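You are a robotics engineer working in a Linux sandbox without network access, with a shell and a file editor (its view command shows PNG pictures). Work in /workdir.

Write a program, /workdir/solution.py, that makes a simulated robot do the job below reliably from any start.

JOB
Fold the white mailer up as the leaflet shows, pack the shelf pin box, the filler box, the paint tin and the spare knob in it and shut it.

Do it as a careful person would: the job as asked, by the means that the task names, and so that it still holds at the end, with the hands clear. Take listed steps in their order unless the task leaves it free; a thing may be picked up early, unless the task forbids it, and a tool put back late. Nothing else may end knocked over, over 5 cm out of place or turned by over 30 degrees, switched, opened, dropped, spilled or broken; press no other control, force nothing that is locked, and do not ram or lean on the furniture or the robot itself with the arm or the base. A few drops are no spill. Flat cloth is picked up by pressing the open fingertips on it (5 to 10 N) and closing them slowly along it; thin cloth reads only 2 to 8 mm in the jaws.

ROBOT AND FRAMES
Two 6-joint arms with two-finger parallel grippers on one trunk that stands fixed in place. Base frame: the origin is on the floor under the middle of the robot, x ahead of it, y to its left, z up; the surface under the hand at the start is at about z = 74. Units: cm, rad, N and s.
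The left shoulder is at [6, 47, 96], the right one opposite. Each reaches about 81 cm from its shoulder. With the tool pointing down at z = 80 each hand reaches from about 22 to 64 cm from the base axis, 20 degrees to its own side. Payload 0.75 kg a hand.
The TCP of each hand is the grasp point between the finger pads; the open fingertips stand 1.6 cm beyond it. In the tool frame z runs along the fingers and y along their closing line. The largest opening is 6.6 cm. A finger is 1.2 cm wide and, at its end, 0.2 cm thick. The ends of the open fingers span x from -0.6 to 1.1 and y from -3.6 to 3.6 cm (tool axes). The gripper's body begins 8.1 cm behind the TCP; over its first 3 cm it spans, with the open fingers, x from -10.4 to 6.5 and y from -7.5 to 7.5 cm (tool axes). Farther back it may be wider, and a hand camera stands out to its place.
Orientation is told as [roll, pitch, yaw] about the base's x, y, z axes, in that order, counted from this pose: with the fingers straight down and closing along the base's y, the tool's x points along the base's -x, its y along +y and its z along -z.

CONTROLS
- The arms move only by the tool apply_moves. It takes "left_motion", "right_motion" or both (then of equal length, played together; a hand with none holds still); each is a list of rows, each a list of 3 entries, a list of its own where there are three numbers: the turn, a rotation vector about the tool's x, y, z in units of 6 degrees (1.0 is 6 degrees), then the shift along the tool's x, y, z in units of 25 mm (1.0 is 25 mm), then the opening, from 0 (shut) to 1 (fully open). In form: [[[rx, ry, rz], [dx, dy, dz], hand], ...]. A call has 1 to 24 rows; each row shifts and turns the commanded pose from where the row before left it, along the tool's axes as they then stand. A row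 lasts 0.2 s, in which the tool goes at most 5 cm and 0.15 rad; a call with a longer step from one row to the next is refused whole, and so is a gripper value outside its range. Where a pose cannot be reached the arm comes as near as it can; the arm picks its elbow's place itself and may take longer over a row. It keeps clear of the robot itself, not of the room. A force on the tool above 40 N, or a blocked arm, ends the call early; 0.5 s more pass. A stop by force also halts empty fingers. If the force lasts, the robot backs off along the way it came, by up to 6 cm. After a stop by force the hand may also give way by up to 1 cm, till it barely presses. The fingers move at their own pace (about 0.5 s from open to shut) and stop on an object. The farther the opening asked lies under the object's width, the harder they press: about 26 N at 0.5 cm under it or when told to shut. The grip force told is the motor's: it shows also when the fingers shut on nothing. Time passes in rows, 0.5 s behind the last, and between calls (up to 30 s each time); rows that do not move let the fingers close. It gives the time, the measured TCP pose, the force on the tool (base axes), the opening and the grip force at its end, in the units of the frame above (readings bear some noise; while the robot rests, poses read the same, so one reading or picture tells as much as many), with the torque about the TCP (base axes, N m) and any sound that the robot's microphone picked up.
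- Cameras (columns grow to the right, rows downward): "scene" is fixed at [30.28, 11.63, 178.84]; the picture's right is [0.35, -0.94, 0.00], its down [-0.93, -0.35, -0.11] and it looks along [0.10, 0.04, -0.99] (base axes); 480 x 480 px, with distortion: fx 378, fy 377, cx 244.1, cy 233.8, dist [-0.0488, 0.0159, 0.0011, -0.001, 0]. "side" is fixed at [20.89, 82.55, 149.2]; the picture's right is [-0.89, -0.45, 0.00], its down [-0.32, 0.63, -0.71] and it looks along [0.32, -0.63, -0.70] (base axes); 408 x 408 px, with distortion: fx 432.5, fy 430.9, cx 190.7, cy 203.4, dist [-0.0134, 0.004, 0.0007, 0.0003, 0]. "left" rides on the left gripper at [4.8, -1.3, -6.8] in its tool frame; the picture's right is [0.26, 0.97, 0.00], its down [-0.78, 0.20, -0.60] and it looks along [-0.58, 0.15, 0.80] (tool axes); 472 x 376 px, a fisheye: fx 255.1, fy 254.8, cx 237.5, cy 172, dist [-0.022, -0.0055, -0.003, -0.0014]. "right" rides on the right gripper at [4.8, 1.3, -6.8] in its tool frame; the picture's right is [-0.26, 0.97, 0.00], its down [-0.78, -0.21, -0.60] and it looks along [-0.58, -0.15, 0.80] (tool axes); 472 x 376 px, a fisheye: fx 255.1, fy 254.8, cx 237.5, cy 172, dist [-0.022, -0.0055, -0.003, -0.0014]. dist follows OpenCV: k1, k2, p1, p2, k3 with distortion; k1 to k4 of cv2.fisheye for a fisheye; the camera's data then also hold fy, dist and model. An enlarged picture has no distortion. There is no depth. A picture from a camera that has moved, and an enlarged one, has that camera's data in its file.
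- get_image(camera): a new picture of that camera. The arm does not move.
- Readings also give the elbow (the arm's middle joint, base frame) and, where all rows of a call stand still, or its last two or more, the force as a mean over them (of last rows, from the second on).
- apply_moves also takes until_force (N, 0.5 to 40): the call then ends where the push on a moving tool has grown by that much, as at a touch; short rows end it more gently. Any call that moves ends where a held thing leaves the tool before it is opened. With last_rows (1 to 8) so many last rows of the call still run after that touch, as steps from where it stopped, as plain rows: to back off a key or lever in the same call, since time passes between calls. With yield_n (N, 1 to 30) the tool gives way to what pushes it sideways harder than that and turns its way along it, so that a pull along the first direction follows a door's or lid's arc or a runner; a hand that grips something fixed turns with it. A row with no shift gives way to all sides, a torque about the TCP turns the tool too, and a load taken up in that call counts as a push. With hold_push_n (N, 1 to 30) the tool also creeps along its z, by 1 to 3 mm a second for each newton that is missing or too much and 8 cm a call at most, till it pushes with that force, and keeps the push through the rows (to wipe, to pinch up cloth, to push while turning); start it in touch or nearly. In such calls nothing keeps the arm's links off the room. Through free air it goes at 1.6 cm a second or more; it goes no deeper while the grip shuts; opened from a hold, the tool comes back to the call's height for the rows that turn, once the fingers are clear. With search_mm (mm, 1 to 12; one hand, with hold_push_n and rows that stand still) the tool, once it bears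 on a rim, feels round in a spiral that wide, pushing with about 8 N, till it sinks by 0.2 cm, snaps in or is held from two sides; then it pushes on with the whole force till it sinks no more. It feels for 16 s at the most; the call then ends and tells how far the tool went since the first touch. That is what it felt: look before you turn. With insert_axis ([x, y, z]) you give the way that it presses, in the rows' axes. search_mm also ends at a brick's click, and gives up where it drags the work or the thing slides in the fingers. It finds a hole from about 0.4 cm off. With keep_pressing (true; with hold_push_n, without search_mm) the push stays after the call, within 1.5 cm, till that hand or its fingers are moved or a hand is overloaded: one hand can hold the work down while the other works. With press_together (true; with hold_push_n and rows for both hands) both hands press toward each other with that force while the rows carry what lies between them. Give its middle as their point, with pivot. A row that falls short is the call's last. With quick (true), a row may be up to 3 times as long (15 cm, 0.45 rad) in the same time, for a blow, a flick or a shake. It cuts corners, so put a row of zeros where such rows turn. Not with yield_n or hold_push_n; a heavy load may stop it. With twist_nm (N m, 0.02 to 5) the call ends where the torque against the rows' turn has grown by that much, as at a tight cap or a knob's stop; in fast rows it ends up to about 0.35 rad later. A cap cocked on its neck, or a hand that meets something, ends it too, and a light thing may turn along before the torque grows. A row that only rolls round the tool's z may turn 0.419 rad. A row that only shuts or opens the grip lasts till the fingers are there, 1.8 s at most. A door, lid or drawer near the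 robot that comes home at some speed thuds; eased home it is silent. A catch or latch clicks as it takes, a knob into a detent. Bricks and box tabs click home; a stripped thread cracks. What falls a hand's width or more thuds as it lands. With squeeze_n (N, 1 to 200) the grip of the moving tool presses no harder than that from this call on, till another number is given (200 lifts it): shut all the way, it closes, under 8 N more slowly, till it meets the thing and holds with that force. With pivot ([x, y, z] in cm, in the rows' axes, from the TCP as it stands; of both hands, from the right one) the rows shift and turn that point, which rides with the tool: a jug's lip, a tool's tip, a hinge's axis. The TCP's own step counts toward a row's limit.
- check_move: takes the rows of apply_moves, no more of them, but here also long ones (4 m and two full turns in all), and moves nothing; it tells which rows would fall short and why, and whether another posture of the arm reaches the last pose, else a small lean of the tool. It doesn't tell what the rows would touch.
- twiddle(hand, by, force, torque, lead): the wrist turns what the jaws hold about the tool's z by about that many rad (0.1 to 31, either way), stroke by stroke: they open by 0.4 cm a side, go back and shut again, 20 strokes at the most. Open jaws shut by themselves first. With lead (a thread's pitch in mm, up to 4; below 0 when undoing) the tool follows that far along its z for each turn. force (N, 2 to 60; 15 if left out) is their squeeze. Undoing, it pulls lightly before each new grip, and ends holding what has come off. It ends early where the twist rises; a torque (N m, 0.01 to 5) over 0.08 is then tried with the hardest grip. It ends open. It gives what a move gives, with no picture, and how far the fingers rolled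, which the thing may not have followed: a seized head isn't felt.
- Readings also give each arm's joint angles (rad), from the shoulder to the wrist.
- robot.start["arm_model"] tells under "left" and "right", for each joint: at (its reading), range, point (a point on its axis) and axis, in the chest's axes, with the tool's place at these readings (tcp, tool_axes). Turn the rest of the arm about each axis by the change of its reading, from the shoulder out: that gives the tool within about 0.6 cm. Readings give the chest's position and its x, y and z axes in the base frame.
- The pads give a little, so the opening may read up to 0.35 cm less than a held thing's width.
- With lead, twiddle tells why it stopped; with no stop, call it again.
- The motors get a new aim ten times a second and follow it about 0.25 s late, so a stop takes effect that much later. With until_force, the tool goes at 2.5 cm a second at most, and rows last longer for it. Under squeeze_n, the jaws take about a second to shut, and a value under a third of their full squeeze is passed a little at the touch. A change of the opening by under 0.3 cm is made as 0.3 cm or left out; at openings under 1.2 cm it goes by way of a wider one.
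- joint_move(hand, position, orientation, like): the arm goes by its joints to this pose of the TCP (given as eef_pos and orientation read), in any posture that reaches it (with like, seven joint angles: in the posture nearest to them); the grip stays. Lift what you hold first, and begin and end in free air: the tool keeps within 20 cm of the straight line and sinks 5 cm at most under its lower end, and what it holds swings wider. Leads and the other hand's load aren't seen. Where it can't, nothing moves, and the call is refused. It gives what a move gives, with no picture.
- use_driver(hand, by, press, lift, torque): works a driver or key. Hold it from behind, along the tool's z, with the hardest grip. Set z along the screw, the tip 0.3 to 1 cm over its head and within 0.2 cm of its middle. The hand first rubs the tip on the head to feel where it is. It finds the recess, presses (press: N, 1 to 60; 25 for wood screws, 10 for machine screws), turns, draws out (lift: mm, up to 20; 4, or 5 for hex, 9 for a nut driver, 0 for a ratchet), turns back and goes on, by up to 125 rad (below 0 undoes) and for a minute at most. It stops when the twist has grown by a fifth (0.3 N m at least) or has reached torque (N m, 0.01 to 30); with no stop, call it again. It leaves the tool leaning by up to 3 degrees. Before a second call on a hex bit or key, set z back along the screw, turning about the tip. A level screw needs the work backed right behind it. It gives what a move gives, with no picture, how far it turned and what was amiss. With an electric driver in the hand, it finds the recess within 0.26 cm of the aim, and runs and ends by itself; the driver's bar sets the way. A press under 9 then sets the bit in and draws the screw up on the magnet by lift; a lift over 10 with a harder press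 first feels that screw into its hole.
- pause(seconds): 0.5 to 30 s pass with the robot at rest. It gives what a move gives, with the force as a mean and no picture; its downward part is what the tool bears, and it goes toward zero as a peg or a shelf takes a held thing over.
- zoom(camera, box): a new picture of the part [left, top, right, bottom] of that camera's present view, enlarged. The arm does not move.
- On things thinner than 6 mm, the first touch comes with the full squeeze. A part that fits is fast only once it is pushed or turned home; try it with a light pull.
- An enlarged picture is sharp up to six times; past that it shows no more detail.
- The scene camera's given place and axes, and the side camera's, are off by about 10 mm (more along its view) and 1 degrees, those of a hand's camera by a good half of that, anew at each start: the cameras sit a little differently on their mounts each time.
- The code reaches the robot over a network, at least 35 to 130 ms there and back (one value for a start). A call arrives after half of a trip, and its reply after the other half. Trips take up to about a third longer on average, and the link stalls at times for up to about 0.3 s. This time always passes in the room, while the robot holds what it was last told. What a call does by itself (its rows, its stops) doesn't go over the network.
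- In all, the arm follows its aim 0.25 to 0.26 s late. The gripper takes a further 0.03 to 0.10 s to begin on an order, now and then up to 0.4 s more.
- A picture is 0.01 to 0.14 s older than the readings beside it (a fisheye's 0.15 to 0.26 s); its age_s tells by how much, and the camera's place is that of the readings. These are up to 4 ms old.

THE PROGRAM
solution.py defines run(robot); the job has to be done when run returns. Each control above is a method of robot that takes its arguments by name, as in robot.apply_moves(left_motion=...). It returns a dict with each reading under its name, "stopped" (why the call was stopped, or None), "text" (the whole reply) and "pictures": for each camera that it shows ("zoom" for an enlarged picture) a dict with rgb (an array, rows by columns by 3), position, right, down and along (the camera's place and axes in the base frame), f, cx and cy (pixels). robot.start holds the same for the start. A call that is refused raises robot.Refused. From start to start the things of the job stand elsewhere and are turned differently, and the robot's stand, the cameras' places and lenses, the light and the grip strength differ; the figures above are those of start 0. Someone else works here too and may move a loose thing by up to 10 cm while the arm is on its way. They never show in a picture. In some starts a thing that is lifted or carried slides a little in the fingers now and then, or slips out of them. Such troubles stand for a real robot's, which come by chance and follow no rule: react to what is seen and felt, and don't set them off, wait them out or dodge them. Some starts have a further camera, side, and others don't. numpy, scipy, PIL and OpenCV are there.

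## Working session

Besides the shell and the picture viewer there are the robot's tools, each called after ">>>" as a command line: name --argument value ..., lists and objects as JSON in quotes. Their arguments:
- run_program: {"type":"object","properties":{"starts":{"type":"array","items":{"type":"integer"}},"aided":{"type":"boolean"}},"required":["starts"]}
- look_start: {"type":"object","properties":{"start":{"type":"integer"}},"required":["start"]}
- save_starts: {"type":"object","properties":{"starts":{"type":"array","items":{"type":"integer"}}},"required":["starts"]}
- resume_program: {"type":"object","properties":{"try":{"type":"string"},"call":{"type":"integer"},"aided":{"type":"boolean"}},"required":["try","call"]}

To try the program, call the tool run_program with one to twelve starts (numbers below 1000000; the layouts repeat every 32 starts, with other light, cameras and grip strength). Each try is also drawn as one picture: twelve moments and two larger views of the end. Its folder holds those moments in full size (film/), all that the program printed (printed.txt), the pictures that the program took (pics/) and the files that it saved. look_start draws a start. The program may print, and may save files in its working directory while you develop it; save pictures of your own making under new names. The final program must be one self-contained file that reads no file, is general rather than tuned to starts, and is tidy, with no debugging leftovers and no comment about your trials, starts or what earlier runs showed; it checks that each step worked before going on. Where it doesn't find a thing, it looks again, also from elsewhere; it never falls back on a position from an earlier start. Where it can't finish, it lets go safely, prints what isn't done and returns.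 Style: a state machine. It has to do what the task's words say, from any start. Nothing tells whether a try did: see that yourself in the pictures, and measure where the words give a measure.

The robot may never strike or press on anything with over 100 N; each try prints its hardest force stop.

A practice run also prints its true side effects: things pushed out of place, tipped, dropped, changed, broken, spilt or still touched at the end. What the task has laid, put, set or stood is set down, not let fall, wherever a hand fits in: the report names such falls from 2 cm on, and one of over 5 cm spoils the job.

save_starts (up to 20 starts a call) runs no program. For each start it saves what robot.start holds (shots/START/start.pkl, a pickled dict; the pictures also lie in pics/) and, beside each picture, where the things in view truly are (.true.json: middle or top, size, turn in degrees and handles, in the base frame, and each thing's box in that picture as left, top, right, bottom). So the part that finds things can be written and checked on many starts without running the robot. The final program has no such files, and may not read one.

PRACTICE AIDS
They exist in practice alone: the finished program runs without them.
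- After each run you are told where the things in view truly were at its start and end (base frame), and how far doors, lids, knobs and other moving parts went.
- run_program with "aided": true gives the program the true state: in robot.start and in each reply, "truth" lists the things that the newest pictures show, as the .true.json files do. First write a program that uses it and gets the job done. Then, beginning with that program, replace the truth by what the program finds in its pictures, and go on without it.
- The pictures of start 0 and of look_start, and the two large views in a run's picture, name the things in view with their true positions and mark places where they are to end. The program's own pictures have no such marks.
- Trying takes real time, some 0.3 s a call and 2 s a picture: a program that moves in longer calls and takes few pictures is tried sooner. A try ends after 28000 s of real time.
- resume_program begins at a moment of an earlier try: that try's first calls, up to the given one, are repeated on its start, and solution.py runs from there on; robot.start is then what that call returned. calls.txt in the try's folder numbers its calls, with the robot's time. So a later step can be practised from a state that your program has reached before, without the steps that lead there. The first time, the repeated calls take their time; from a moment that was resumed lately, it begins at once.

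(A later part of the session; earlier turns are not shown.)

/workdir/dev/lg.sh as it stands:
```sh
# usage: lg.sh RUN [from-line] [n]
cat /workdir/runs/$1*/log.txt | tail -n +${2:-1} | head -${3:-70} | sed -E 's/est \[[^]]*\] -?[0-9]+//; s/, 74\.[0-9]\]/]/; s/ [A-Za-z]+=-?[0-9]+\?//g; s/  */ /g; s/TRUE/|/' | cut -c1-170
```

>>> resume_program --try "054_start29" --call 633 --aided true

```text
start 29: the program ran to its end; ended at 1624 s after 199 calls; force stops 0; side effects: none; picture: runs/055_start29/film.png
truly, at the start (base frame, cm): white mailer middle [46.4, 25.6, 74.1], turned -66.0 degrees; shelf pin box middle [46.0, -19.1, 75.4], turned 152.0 degrees; white mailer inside top [46.8, 25.8, 74.3], turned -66.0 degrees; filler box middle [39.9, -14.3, 75.3], turned -125.0 degrees; paint tin middle [51.1, -10.9, 75.5], turned 148.0 degrees; spare knob middle [44.9, -6.6, 75.5], turned 148.0 degrees; white mailer front wall middle [38.9, 22.2, 74.1], turned to 0.0 degrees (shut 90.0, open 0.0); white mailer right front ear middle [43.4, 12.3, 74.1], turned to -0.0 degrees (shut 90.0, open 0.0); white mailer right outer wall middle [51.3, 14.9, 74.1], turned to -0.0 degrees (shut 90.0, open 0.0); white mailer left front ear middle [34.5, 32.1, 74.1], turned to -0.0 degrees (shut 90.0, open 0.0); white mailer right wall top middle [52.6, 11.9, 74.1], turned to 0.0 degrees (shut 90.0, open 0.0); white mailer left outer wall middle [41.6, 36.3, 74.1], turned to -0.0 degrees (shut 90.0, open 0.0); white mailer back wall middle [54.0, 29.0, 74.1], turned to -0.0 degrees (shut 90.0, open 0.0); white mailer right inner wall middle [53.9, 9.0, 74.1], turned to 0.0 degrees (shut 90.0, open 0.0); white mailer right back ear middle [58.3, 19.1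, 74.1], turned to 0.0 degrees (shut 90.0, open 0.0); shallow blue tray middle [45.4, -13.0, 74.7], turned 148.0 degrees
truly, at the end (base frame, cm): white mailer middle [45.9, 12.7, 74.1], turned -79.0 degrees; shelf pin box middle [47.5, 9.3, 75.3], turned 12.0 degrees; white mailer inside top [46.2, 12.7, 74.3], turned -79.0 degrees; filler box middle [45.4, 17.5, 75.2], turned -170.0 degrees; paint tin middle [51.7, -11.5, 75.5], turned 157.0 degrees; spare knob middle [48.4, 14.1, 75.4], turned -107.0 degrees; white mailer tuck flap middle [48.7, 13.2, 91.7], turned to 59.2 degrees (shut 90.0, open 0.0); white mailer lid middle [51.0, 13.7, 85.2], turned to 1.0 degrees (shut 90.0, open 0.0); white mailer right lid wing middle [50.4, 5.8, 85.2], turned to 92.6 degrees (shut 90.0, open 0.0); white mailer left lid wing middle [47.5, 21.6, 85.2], turned to 69.7 degrees (shut 90.0, open 0.0); white mailer left wall top middle [44.2, 21.0, 79.9], turned to 94.2 degrees (shut 90.0, open 0.0); white mailer right wall top middle [47.5, 4.3, 79.9], turned to 94.5 degrees (shut 90.0, open 0.0); white mailer back wall middle [51.1, 13.7, 77.1], turned to 90.4 degrees (shut 90.0, open 0.0); white mailer front wall middle [40.5, 11.6, 77.0], turned to 89.6 degrees (shut 90.0, open 0.0); white mailer left inner wall middle [44.3, 20.7, 77.1], turned to 85.1 degrees (shut 90.0, open 0.0); white mailer right inner wall middle [47.4, 4.7, 77.0], turned to 84.8 degrees (shut 90.0, open 0.0)
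truly, parts that move: white mailer front wall turns from 90 (shut) to 0 (open) degrees: 0 at the start, 0 to 89.9 on the way, 89.6 at the end; white mailer right front ear turns from 90 (shut) to 0 (open) degrees: -0 at the start, -0 to 89.5 on the way, 89.5 at the end; white mailer right outer wall turns from 90 (shut) to 0 (open) degrees: -0 at the start, -0 to 89.8 on the way, 89.6 at the end; white mailer left front ear turns from 90 (shut) to 0 (open) degrees: -0 at the start, -0 to 89.5 on the way, 89.5 at the end; white mailer right wall top turns from 90 (shut) to 0 (open) degrees: 0 at the start, 0 to 95.1 on the way, 94.5 at the end; white mailer left outer wall turns from 90 (shut) to 0 (open) degrees: -0 at the start, -0 to 89.7 on the way, 89.5 at the end; white mailer back wall turns from 90 (shut) to 0 (open) degrees: -0 at the start, -0 to 91.3 on the way, 90.4 at the end; white mailer right inner wall turns from 90 (shut) to 0 (open) degrees: 0 at the start, 0 to 99.4 on the way, 84.8 at the end
```

```bash
cd /workdir && sh dev/lg.sh 055 1 120 | sed -E 's/ (feL|feR|oL|oR|tL|tR|iL|iR|beL|beR)=[0-9]+//g'; ls runs/055*/m*.png
```

```text
restored | [35.7, 11.5] 84 tilt 1 F=89 B=89
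pack spare knob t=1166
 items8l | spare e0.04 [ 0. -0. -0.1]
 taken@11 gap 2.90 Fz 5 | [35.7, 11.5] 84 F=89 B=89
 look15l 0.80/97 | [35.7, 11.5] 84 F=89 B=89
 put@20 gap 3.70 Fz 3 | [35.7, 11.5] 84 F=89 B=89
pack filler box t=1201
drag by front to [36. 22. 90.]
 look24l 0.64/45 | [35.7, 11.5] 84 F=89 B=89
 look30l 0.59/41 | [35.9, 22.5] 89 F=90 B=89
pack filler box t=1218
 items33r | filler e0.06 [ 0.1 -0.2 -0.1]
 taken@36 gap 2.32 Fz 5 | [35.9, 22.5] 89
 put@44 gap 3.12 Fz 0 | [35.9, 22.5] 89 F=90 B=89
pack filler box t=1248
 items49l | filler e0.12 [ 0. -0.2 0.1]
 taken@52 gap 2.33 Fz 2 | [35.9, 22.5] 89 F=90 B=89
 look56l 0.72/101 | [35.9, 22.5] 89 F=90 B=89
 put@61 gap 3.12 Fz 3 | [36.1, 22.0] 87 F=90 B=89
pack shelf pin box t=1278
 items65r | pin e0.08 [ 0.1 -0.3 -0.2]
 taken@68 gap 3.51 Fz 4 | [36.1, 22.0] 87
 put@74 gap 4.31 Fz 2 | [36.1, 22.0] 87 F=90 B=89
pack shelf pin box t=1301
 items78l | pin e0.14 [ 0.1 -0. 0.1]
 taken@82 gap 3.60 Fz 2 | [36.1, 22.0] 87 F=90 B=89
 look86l 0.67/158 | [36.1, 22.0] 87 F=90 B=89
 put@91 gap 4.35 Fz 8 | [36.2, 21.8] 87 F=90 B=89
 look94l 0.66/143 | [36.2, 21.8] 87 F=90 B=89
 true in box [-32.44 -17.22 1.5 ] 0
 true in box [-0.95 2.85 1.4 ] 0
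 true in box [-4.84 0.55 1.2 ] 0
 true in box [3.46 0.88 1.3 ] 0
drag by front to [38. 12. 70.]
 look97l 0.61/95 | [36.2, 21.8] 87 F=90 B=89
 look103l 0.62/84 | [38.1, 11.9] 69 F=90 B=89
wing t=1354
 look107r 0.74/109 | [38.1, 11.9] 69
 held@113 gap 6.60 Fz 29 | [38.1, 11.9] 69 F=90 B=89
 look114l 0.81/69 | [38.1, 11.9] 69 F=90 B=89
 peak@117 gap 0.00 Fz 1 | [38.1, 11.9] 69 F=90 L=-4 wR=141
 look120l 0.73/159 | [38.1, 11.9] 69 F=90 B=89 wR=82
wing t=1408
 look123l 0.66/86 | [38.1, 11.9] 69 F=90 B=89 wR=82
 peak@126 gap 0.00 Fz 1 | [38.1, 11.9] 69 F=90 L=-4 wR=164
 look130l 0.61/86 wR=89 | [38.1, 11.9] 69 F=90 B=89 wR=97
 with truth True 0.58
drag by front to [ 40. 12. -90.]
 look135l 0.66/52 B=81 | [38.0, 11.7] 69 F=90 B=89 wR=97
 with truth True 0.66
 look142l 0.65/82 | [40.1, 12.0] -91 F=90 B=89 wR=97
wing t=1470
 look147r 0.70/135 | [40.1, 12.0] -91 wR=97
 held@152 gap 1.48 Fz 25 | [40.1, 11.9] -91 F=90 B=89 wR=97
 look153l 0.58/72 | [40.1, 11.9] -91 F=90 B=89 wR=97
 with truth True 0.58
 peak@156 gap 0.00 Fz -3 | [38.6, 12.6] -81 tilt 1 F=90 B=91 L=9 wL=24 wR=97
 look159l FAIL 0.23/49 wL=89 | [38.0, 12.8] -78 F=90 B=91 wL=10 wR=97
 with truth True 0.66
wing t=1517
 look162l 0.55/88 | [38.0, 12.7] -78 F=90 B=91 wL=10 wR=97
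 peak@165 gap 0.00 Fz -5 | [39.3, 12.1] -85 tilt 1 F=90 wL=120
 look169l 0.66/134 | [39.3, 12.1] -85 F=90 B=90 wL=70 wR=97
drag by front to [ 46. 12. -80.]
 look174l FAIL 0.32/27 F=81 wR=97 | [40.5, 11.3] -77 F=90 wR=93
 with truth True 0.63
 look180l 0.59/45 B=81 | [45.7, 12.4] -80 F=90 B=90 wR=93
 with truth True 0.56
tuck t=1572
 look185l 0.70/88 | [45.7, 12.4] -80 B=90 wL=70 wR=93
 pinched@188 gap 0.20 Fz 6 | [45.7, 12.4] -80 B=90 wL=70 wR=93
 peak@191 gap 0.21 Fz 12 | [46.1, 12.3] -79 tilt 6 F=90 B=90 L=5 T=102 wL=70 wR=93
 look198l 0.67/128 | [45.9, 12.7] -79 F=90 B=90 T=59 wL=70 wR=93
TROUBLE the mailer offers no grip
 end@199 gap 6.56 Fz -2 | [45.9, 12.7] -79 F=90 B=90 T=59 wL=70 wR=93
t=1618
runs/055_start29/m.png
runs/055_start29/m1.png
```

View /workdir/runs/055_start29/m.png

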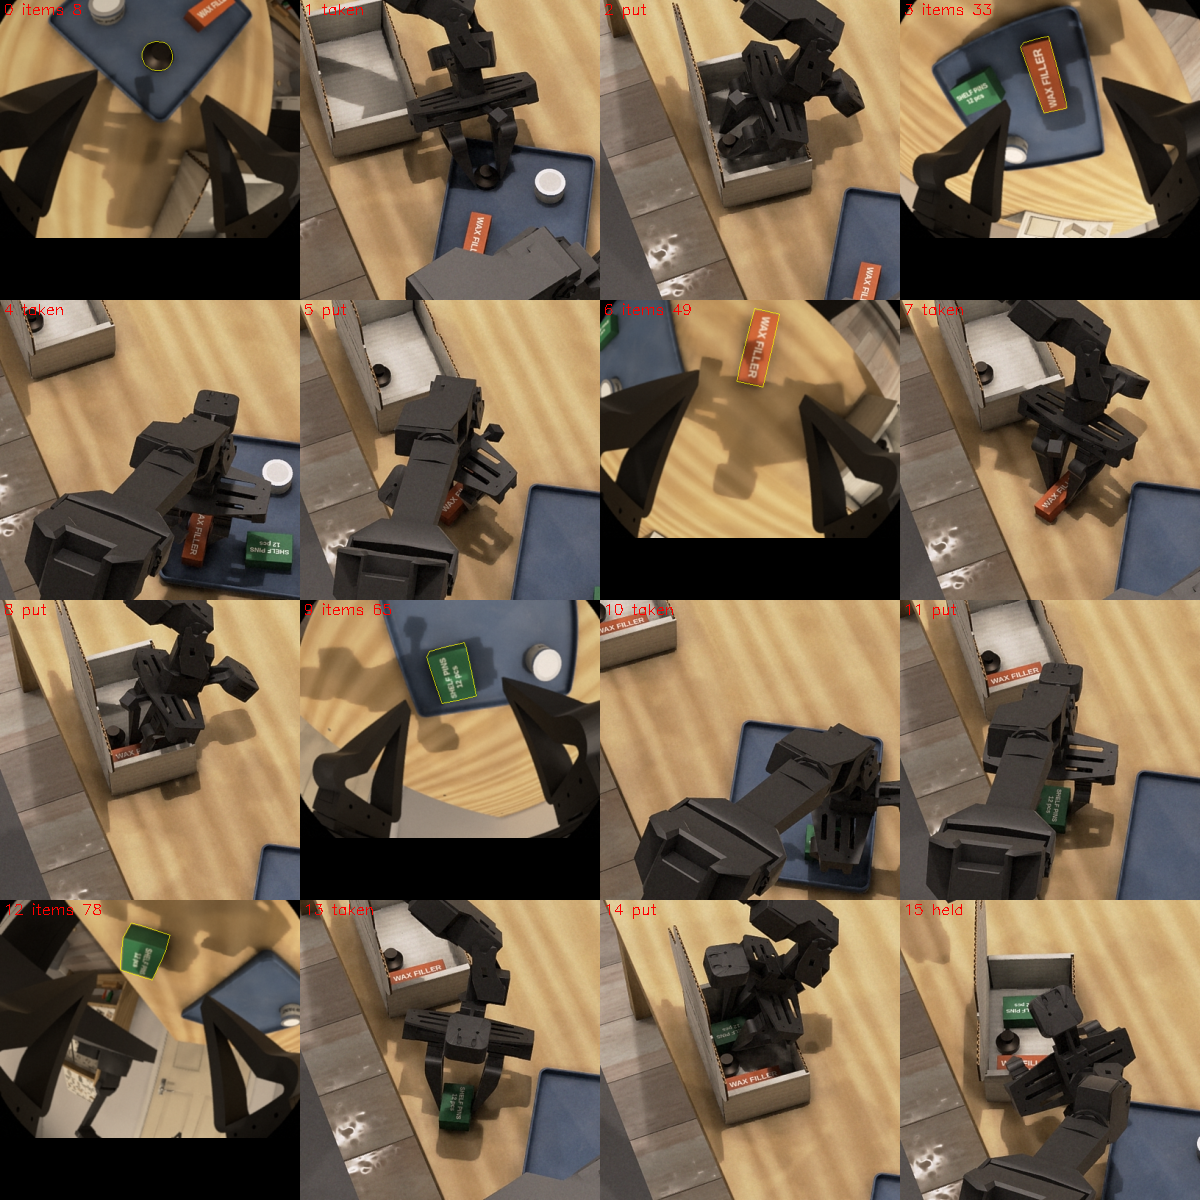

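View /workdir/runs/055_start29/m1.png

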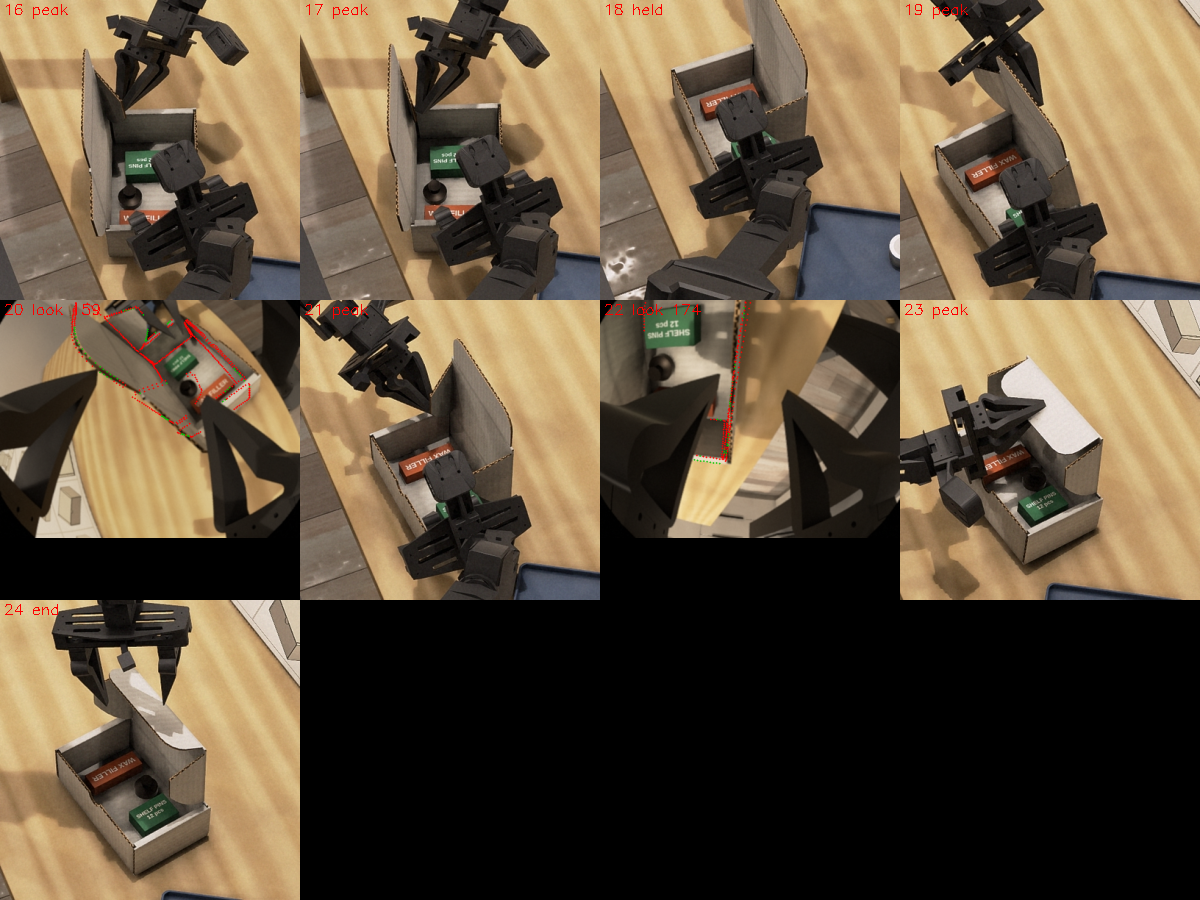

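```bash
cd /workdir && cat src/20_model.py src/70_fold.py
```

```text
# ---------------------------------------------------------------- the mailer

HALF = .15


class Panel:
    """A piece of the blank, as it lies when flat: its crease, its cut edges and its outline."""

    def __init__(self, parent, crease, out, cuts, outline=None):
        self.parent = parent
        self.crease = np.array([*crease, HALF])
        self.out = np.array([*out, 0.])
        self.axis = np.cross(self.out, EZ)
        self.cuts = [np.array(c, float) for c in cuts]
        corners = np.vstack(self.cuts) if outline is None else np.array(outline)
        self.outline = cv2.convexHull(corners.astype(np.float32))[:, 0].astype(float)


def make_panels():
    def mirror(line, sx, sy):
        return [(sx * x, sy * y) for x, y in (line if sx * sy > 0 else line[::-1])]

    def oblong(x0, x1, y0, y1):
        return [(x0, y0), (x1, y0), (x1, y1), (x0, y1)]

    slot = [(7.97, 1.72), (7.97, 3.98), (8.43, 3.98), (8.43, 1.72), (7.97, 1.72)]
    notch = [(-1.08 * np.cos(t), -11.2 + 1.08 * np.sin(t)) for t in np.linspace(0, np.pi, 7)]
    tuck = [(7.31, 21.85), (7.27, 25.03), (6.96, 25.97), (6.12, 26.76), (5.04, 27.05)]
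    ear = [(8.6, 5.77), (13.16, 5.77), (13.53, 6.14), (13.54, 9.44), (11.05, 10.86), (8.6, 11.04)]
    wing = [(7.82, 11.57), (8.7, 11.77), (9.75, 12.38), (10.75, 13.31), (11.77, 14.61), (12.66, 16),
            (12.68, 19.42), (7.82, 21.13)]
    inner = [(20.99, 1.98), (21.28, 2.07), (21.28, 3.6), (20.99, 3.69), (20.99, 4.83), (15.31, 5.12)]
    panels = {
        'floor': Panel(None, (0, 0), (1, 0), [mirror(slot, a, b) for a in (1, -1) for b in (1, -1)],
                       oblong(-8.83, 8.83, -5.4, 5.4)),
        'front': Panel('floor', (0, -5.4), (0, -1), [[(-8.5, -11.2), *notch, (8.5, -11.2)]],
                       oblong(-8.5, 8.5, -11.2, -5.4)),
        'back': Panel('floor', (0, 5.4), (0, 1), [], oblong(-8.5, 8.5, 5.4, 11.2)),
        'lid': Panel('back', (0, 11.2), (0, 1), [], oblong(-7.75, 7.75, 11.2, 21.7)),
        'tuck': Panel('lid', (0, 21.7), (0, 1), [tuck + mirror(tuck, -1, 1)])}
    for s, n in ((1, 'R'), (-1, 'L')):
        panels['front ear ' + n] = Panel('front', (s * 8.49, -8), (s, 0), [mirror(ear, s, -1)])
        panels['back ear ' + n] = Panel('back', (s * 8.49, 8), (s, 0), [mirror(ear, s, 1)])
        panels['wing ' + n] = Panel('lid', (s * 7.75, 16), (s, 0), [mirror(wing, s, 1)])
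        panels['outer ' + n] = Panel('floor', (s * 8.83, 0), (s, 0),
                                     [mirror([(14.64, 5.55), (8.83, 5.55)], s, b) for b in (1, -1)])
        panels['top ' + n] = Panel('outer ' + n, (s * 14.64, 0), (s, 0), [], oblong(s * 14.64, s * 15.31, -5.15, 5.15))
        panels['inner ' + n] = Panel('top ' + n, (s * 15.31, 0), (s, 0), [mirror(mirror(inner, 1, -1) + inner, s, 1)])
    return panels


PANELS = make_panels()
NAMES = list(PANELS)
INDEX = {name: i for i, name in enumerate(NAMES)}
SIGN = {'R': 1, 'L': -1}


def carried_by(name):
    """Which panels turn along when this one's crease is folded."""
    def hangs(n):
        return n == name or n is not None and hangs(PANELS[n].parent)
    return np.array([hangs(n) for n in NAMES])


CARRIED = np.array([carried_by(name) for name in NAMES])


def placed(angles):
    """Each panel's move from the flat blank into the mailer's frame; angles in degrees by name."""
    moves = [np.eye(4)]
    for name in NAMES[1:]:
        p = PANELS[name]
        moves.append(moves[INDEX[p.parent]] @ about(p.crease, p.axis * angles.get(name, 0.) * DEG))
    return np.array(moves)


def moved(moves, points, owner):
    return np.einsum('nij,nj->ni', moves[owner, :3, :3], points) + moves[owner, :3, 3]


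def within(outline, xy, margin=0.):
    edge = unit(np.roll(outline, -1, 0) - outline)
    return (edge[:, 0] * (xy[:, None, 1] - outline[:, 1]) - edge[:, 1] * (xy[:, None, 0] - outline[:, 0]) >= margin).all(1)


def along_lines(lines, step):
    """Points on lines of the flat blank, with the outward normals there."""
    points, normals = [], []
    for line in lines:
        for a, b in zip(line[:-1], line[1:]):
            length = np.linalg.norm(b - a)
            if length > .4:
                n = max(1, int(length / step))
                points += [[*(a + (k + .5) / n * (b - a)), HALF] for k in range(n)]
                normals += [[(b - a)[1] / length, (a - b)[0] / length, 0]] * n
    return np.reshape(points, (-1, 3)), np.reshape(normals, (-1, 3))


def card_points(step):
    """Points all over the card, and the panel of each."""
    grid = np.stack(np.meshgrid(np.arange(-21, 21.1, step), np.arange(-11, 27, step)), -1).reshape(-1, 2)
    parts = [np.vstack([np.insert(grid[within(p.outline, grid, .3)], 2, HALF, 1), np.insert(p.outline, 2, HALF, 1),
                        along_lines([np.vstack([p.outline, p.outline[:1]])], step * .7)[0]]) for p in PANELS.values()]
    return np.vstack(parts), np.repeat(np.arange(len(parts)), [len(p) for p in parts])


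CARD, CARD_OWNER = card_points(1.5)


def card(angles):
    return moved(placed(angles), CARD, CARD_OWNER)


def faces(angles):
    return [apply(move, np.insert(panel.outline, 2, HALF, 1)) for move, panel in zip(placed(angles), PANELS.values())]


def on_panel(name, tip, toward_wrist):
    """The hand's pose, on the flat blank, for a pinch of that panel by its faces."""
    return aimed([*tip, HALF], -np.array([*toward_wrist, 0.]), EZ)


def sprung_back(angle):
    """Where a crease comes to rest after it was held at this angle."""
    return max(0., min(angle - 16, .59 * angle))


# ---------------------------------------------------------------- folding

class Folder(Hands):

    def pry_strokes(self, angles, name, length, places, brushed=()):
        """One fingertip presses behind a crease while the other lifts the panel's edge off the table."""
        panel, strokes, leans = PANELS[name], [], (0, 0, 10, 20, 30, 40)
        for place in places:
            heel = np.where(panel.out, panel.crease - (OPEN - length) * .68 * panel.out, [place, place, 2 * HALF + .07])
            flat = about(heel, -2.8 * DEG * panel.axis) @ aimed(heel + panel.out * OPEN / 2, -EZ, panel.out)
            shapes = [{**angles, name: lean} for lean in leans]
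            for T in both_ways(flat):
                poses = [shift(z=3 * (k == 0)) @ about(heel, panel.axis * lean * DEG) @ T for k, lean in enumerate(leans)]
                strokes.append(Stroke(poses, OPEN, shapes, (name, panel.parent, *brushed), name=name, rests=[heel, heel + 7 * panel.out]))
        return strokes

    def land(self, arm, T, out):
        """Sets the fingertips down with a firm push, again until they stand where they should."""
        for _ in range(3):
            self.trace(arm, [shift(z=1.2) @ T], push=0)
            self.trace(arm, [T], push=7, speed=.3)
            arm.follow([arm.aim], push=np.clip(arm.push + .6 * (20 - arm.force[2]), 0, 12))
            servo = wrap(arm.links() - arm.aim)
            self.look(arm)
            miss = gap_between(T, self.box.hand(arm))
            print('    miss out %.2f along %.2f z %.2f tilt %.1f F %s push %.0f' % (miss[:3] @ out, miss[:3] @ np.cross(out, EZ), miss[2], miss[3:] @ np.cross(out, EZ) / DEG, arm.force.round(), arm.push))
            if -.35 < miss[:3] @ out < .85 and np.linalg.norm(miss[:2]) < 1.1 and miss[2] < .17:
                return
            arm.bias += .3 * servo

    def pry(self, stroke):
        arm, panel, box = self.left, PANELS[stroke.name], self.box
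        before = box.angles[stroke.name]
        self.reach(arm, stroke)
        self.land(arm, stroke.poses[1], panel.out)
        arm.leaning = True
        arm.jaws(2.6, 12, 5)
        T = arm.aimed_pose()
        heel = apply(T, [[0, -arm.gap / 2 * np.sign(stroke.poses[1, :3, 1] @ panel.out), 0]])[0]
        axis = box.frame[:3, :3] @ panel.axis
        arm.trace([shift(z=.15 * np.sin(a)) @ about(heel, axis * a) @ T for a in np.r_[2, np.linspace(6, 38, 7)] * DEG])
        arm.wait(2)
        self.note('lifted', snap=False)
        arm.push, arm.leaning = 0., False
        T = arm.aimed_pose()
        arm.trace([shift(z=z) @ T for z in (.5, 1, 1.5)] + [shift(z=3) @ T @ shift(z=-2)], [2.6, 2.6, OPEN, OPEN])
        box.disturb(1, 4)
        box.expect({stroke.name: max(before + 6, 12)}, 9)
        self.look(arm)

    def bend_strokes(self, name, grips, names, there, back, rest, gap, **details):
        """Pinches a panel, takes creases through the angles there and eases them back to where they will rest."""
        there, back = through(names, there), through(names, there[-1:] + back)
        return [pinch_stroke(self.box.angles, name, way, there + back, gap, peak=2 + len(there), rest=dict(zip(names, rest)), **details)
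                for grip in grips for way in both_ways(grip)]

    def bend(self, stroke, push=6):
        arm = self.left
        self.pinch(arm, stroke)
        self.note('pinched', snap=False)
        self.trace(arm, stroke.poses[2:stroke.peak], 0, push=push)
        arm.wait(6)
        self.note('peak')
        self.trace(arm, stroke.poses[stroke.peak:], 0, push=push / 2)
        self.let_go(arm, stroke.gaps[0])
        self.check(arm, stroke.rest, 12, 1, 6)

    def wall_strokes(self, wall, n, top=151):
        """Stands a wall up by its raised ear: first half way, then well past upright, with the ear flattened."""
        ear, sx, sy = wall + ' ear ' + n, SIGN[n], PANELS[wall].out[1]
        now, raised = self.box.angles[wall], self.box.angles[ear]
        if now < 30:
            grips = [on_panel(ear, (sx * 11.3, sy * 8.5), slanted(sx, sy, slant)) for slant in (60, 70)]
            return self.bend_strokes(ear, grips, [wall, ear], [(now, 52), (now + 10, 54), (70, 54)], [(38, 40)], (41, 31), 5.8)
        steep = wall == 'front' and self.box.angles['back'] < 30
        ways = [(10.2, 9.3, 0), (10.2, 9.3, 15), (10.8, 9.4, 30)] if steep else [(11.2, 9.4, 40), (11.8, 9.1, 40), (11.4, 9.3, 50)]
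        there = [(max(now, 48), min(raised, 14)), (max(now, 65) + 5, 5), (max(now + 10, 92), 2), (126, 0), (top, -16)]
        grips = [on_panel(ear, (sx * x, sy * y), slanted(sx, sy, slant)) for x, y, slant in ways]
        return self.bend_strokes(ear, grips, [wall, ear], there, [(126, 0), (88, 3)], (sprung_back(top - 4), 3), 5)

    def holds(self, n, high=False):
        """How the right hand can hold the mailer at the end opposite to side n: by the flap or, high, by the top."""
        sx = -SIGN[n]
        if high:
            turns = [leaning(lean, 90 - 90 * sx, 0) for lean in (72, 78)]
            return np.array([pose(R, (sx * 8.49, 0, 6.1) - R @ FLANK) for R in turns])
        return np.array([pose(leaning(lean, 90 - 90 * sx + aside, 0), (sx * x, 0, 2 * HALF + .5 * np.sin(lean * DEG)))
                         for x in (12.5, 18.5) for lean in (20, 33, 45) for aside in (0, -25, 25)])

    def ear_strokes(self, angles, wall, n):
        """Pushes an ear round, well past square."""
        ear, sx, sy = wall + ' ear ' + n, SIGN[n], PANELS[wall].out[1]
        now = angles[wall]
        path = through([ear, wall], [(angles[ear], now), (angles[ear] + 25, now + 4), (110, now + 2), (153, now - 2)], 9)
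        shapes, turned = [{**angles, **step} for step in path], np.array([step[ear] for step in path])
        ways = ([((20, -90), (32, 10), 180), ((30, -50), (32, 10), -45), ((40, -50), (32, 10), 135)] if wall == 'front' else
                [((48, azimuth), (35, -65), roll) for azimuth in (-30, -15) for roll in (-45, 45)])
        return [push_stroke(ear, (sx * 12.2, sy * 7.3), shapes, turning(first, last, roll, sx, turned / 153),
                            max((turned < 80).sum() - 1, 0), rest={ear: 88, wall: now - 4}, holds=self.holds(n))
                for first, last, roll in ways]

    def sweep(self, stroke):
        arm = self.left
        self.reach(arm, stroke)
        self.trace(arm, stroke.poses[:stroke.peak], 0, speed=1.5)
        arm.wait(5)
        self.note('peak')
        self.trace(arm, stroke.poses[stroke.peak:], 0)
        self.check(arm, stroke.rest, 20)

    def tilt_strokes(self, angles, n):
        """Tips the mailer by its front wall onto a side's flap, which the table then creases."""
        sx, outer, strokes = SIGN[n], PANELS['outer ' + n], []
        tilts = np.r_[np.linspace(0, 50, 8), np.linspace(43, 0, 7)] * DEG
        for slant in (0, -20):
            for grip in both_ways(on_panel('front', (sx * 3, -8.8), slanted(sx, -1, slant))):
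                stroke = pinch_stroke(angles, 'front', grip, [{'front': 91}] * len(tilts), 4, peak=10, rest={'outer ' + n: 23, 'front': 84})
                stroke.poses[2:] = np.array([about(outer.crease, -outer.axis * tilt) for tilt in tilts]) @ stroke.poses[2:]
                strokes.append(stroke)
        return strokes

    def side_turns(self, n, shapes):
        """For both ways round of the hand: where along the side it works, and its turns, upright at the end."""
        turned = [shape['outer ' + n] + shape['top ' + n] + shape['inner ' + n] for shape in shapes]
        return [(y, [spin(0, np.interp(now, (110, 160), (0, aslant)) * DEG)
                     @ leaning(np.interp(now, (105, 175), (38, 0)), 90 - 90 * SIGN[n], roll * SIGN[n]) for now in turned])
                for roll, y, aslant in ((-90, -1.9, 0), (90, -3.2, 15))]

    def roll_strokes(self, angles, n):
        """The inner finger wipes the wall's top over the ears and takes the inner wall down; the outer one backs it."""
        sx, names = SIGN[n], ['outer ' + n, 'top ' + n, 'inner ' + n]
        angles = {**angles, 'front': 90, 'back': 89}
        start = [angles[name] for name in names]
        path = through(names + ['at'], [(*start, 19.5), (max(start[0], 55), start[1] + 4, start[2] + 4, 18.6), (90, start[1] + 8, start[2] + 8, 17.8),
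                                        (90, 88, min(start[2] + 14, 72), 18), (90, 90, max(start[2], 55), 18.6), (90, 90, 74, 18.9)], 5)
        shapes, strokes = [{**angles, **step} for step in path], []
        for y, turns in self.side_turns(n, shapes):
            poses, gaps = [], []
            for shape, R in zip(shapes, turns):
                T, now = bearing(names[2], (sx * shape['at'], y), shape, R), sum(shape[name] for name in names)
                T[2, 3] = max(T[2, 3], .8)
                gaps.append(np.clip(np.interp(now, (150, 185, 225), (7.6, 11, 9.05)) - sx * T[0, 3], 0, OPEN))
                poses.append(T @ shift(y=gaps[-1] / 2 * np.sign(sx * R[0, 1])))
            strokes.append(Stroke([shift(3.5 * sx, 0, 2) @ poses[0], shift(x=1.5 * sx) @ poses[0], *poses], [0, 0] + gaps, [angles] * 2 + shapes,
                                  names + ['front ear ' + n, 'back ear ' + n], name=names[2], holds=self.holds(n, True)))
        return strokes

    def roll(self, stroke):
        arm, box = self.left, self.box
        far = 'LR'[stroke.name[-1] == 'L']
        self.release()
        self.travel(arm, box.frame @ shift(stroke.poses[-1, 0, 3] * .7, -1, 13) @ stroke.poses[-1], OPEN, stroke.wrist)
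        self.look(arm)
        self.hold(stroke)
        for _ in range(5):
            self.look(arm)
            if box.angles['outer ' + far] > 80 or box.angles['front'] > 86 and 85.5 < box.angles['back'] < 89.5:
                break
            self.draw_walls(far, {'front': 90.5, 'back': 87.5})
        else:
            raise Trouble('the walls do not stand upright')
        self.travel(arm, box.frame @ stroke.poses[0], 0, stroke.wrist)
        for part in np.array_split(np.arange(len(stroke.poses)), 8):
            self.trace(arm, stroke.poses[part], stroke.gaps[part], speed=.7)
            self.note('roll ' + '/'.join('%.0f' % stroke.shapes[part[-1]][k] for k in stroke.touch[:3]))
        self.click(stroke)

    def click(self, stroke):
        """Squeezes the inner wall's foot against the outer wall, so that its tabs slide over the slots, and pushes them in."""
        arm, box, sx = self.left, self.box, SIGN[stroke.name[-1]]
        R = spin(1, -3 * sx * DEG) @ stroke.poses[-1, :3, :3]
        y, arm.clicks = stroke.poses[-1, 1, 3], 0
        self.trace(arm, [pose(R, (sx * 7.5, y, 1))], 3.4, speed=.4)
        self.note('low')
        self.trace(arm, [pose(R, (sx * 8.5, y, 1.1))], .9, speed=.15, squeeze_n=40)
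        arm.jaws(0, 40, 6)
        self.note('squeezed')
        if not arm.clicks:
            arm.jaws(0, 7, 4)
            self.trace(arm, [pose(R, (sx * 8.5, y, .6))], push=12, speed=.1)
            self.note('pushed')
        self.let_go(arm, 3, 7)
        self.release()
        box.disturb(.6, 3)
        box.expect({**dict(zip(stroke.touch, (90, 83, 97, 90, 90))), 'front': 89, 'back': 89}, 3)
        self.overview(arm)
```

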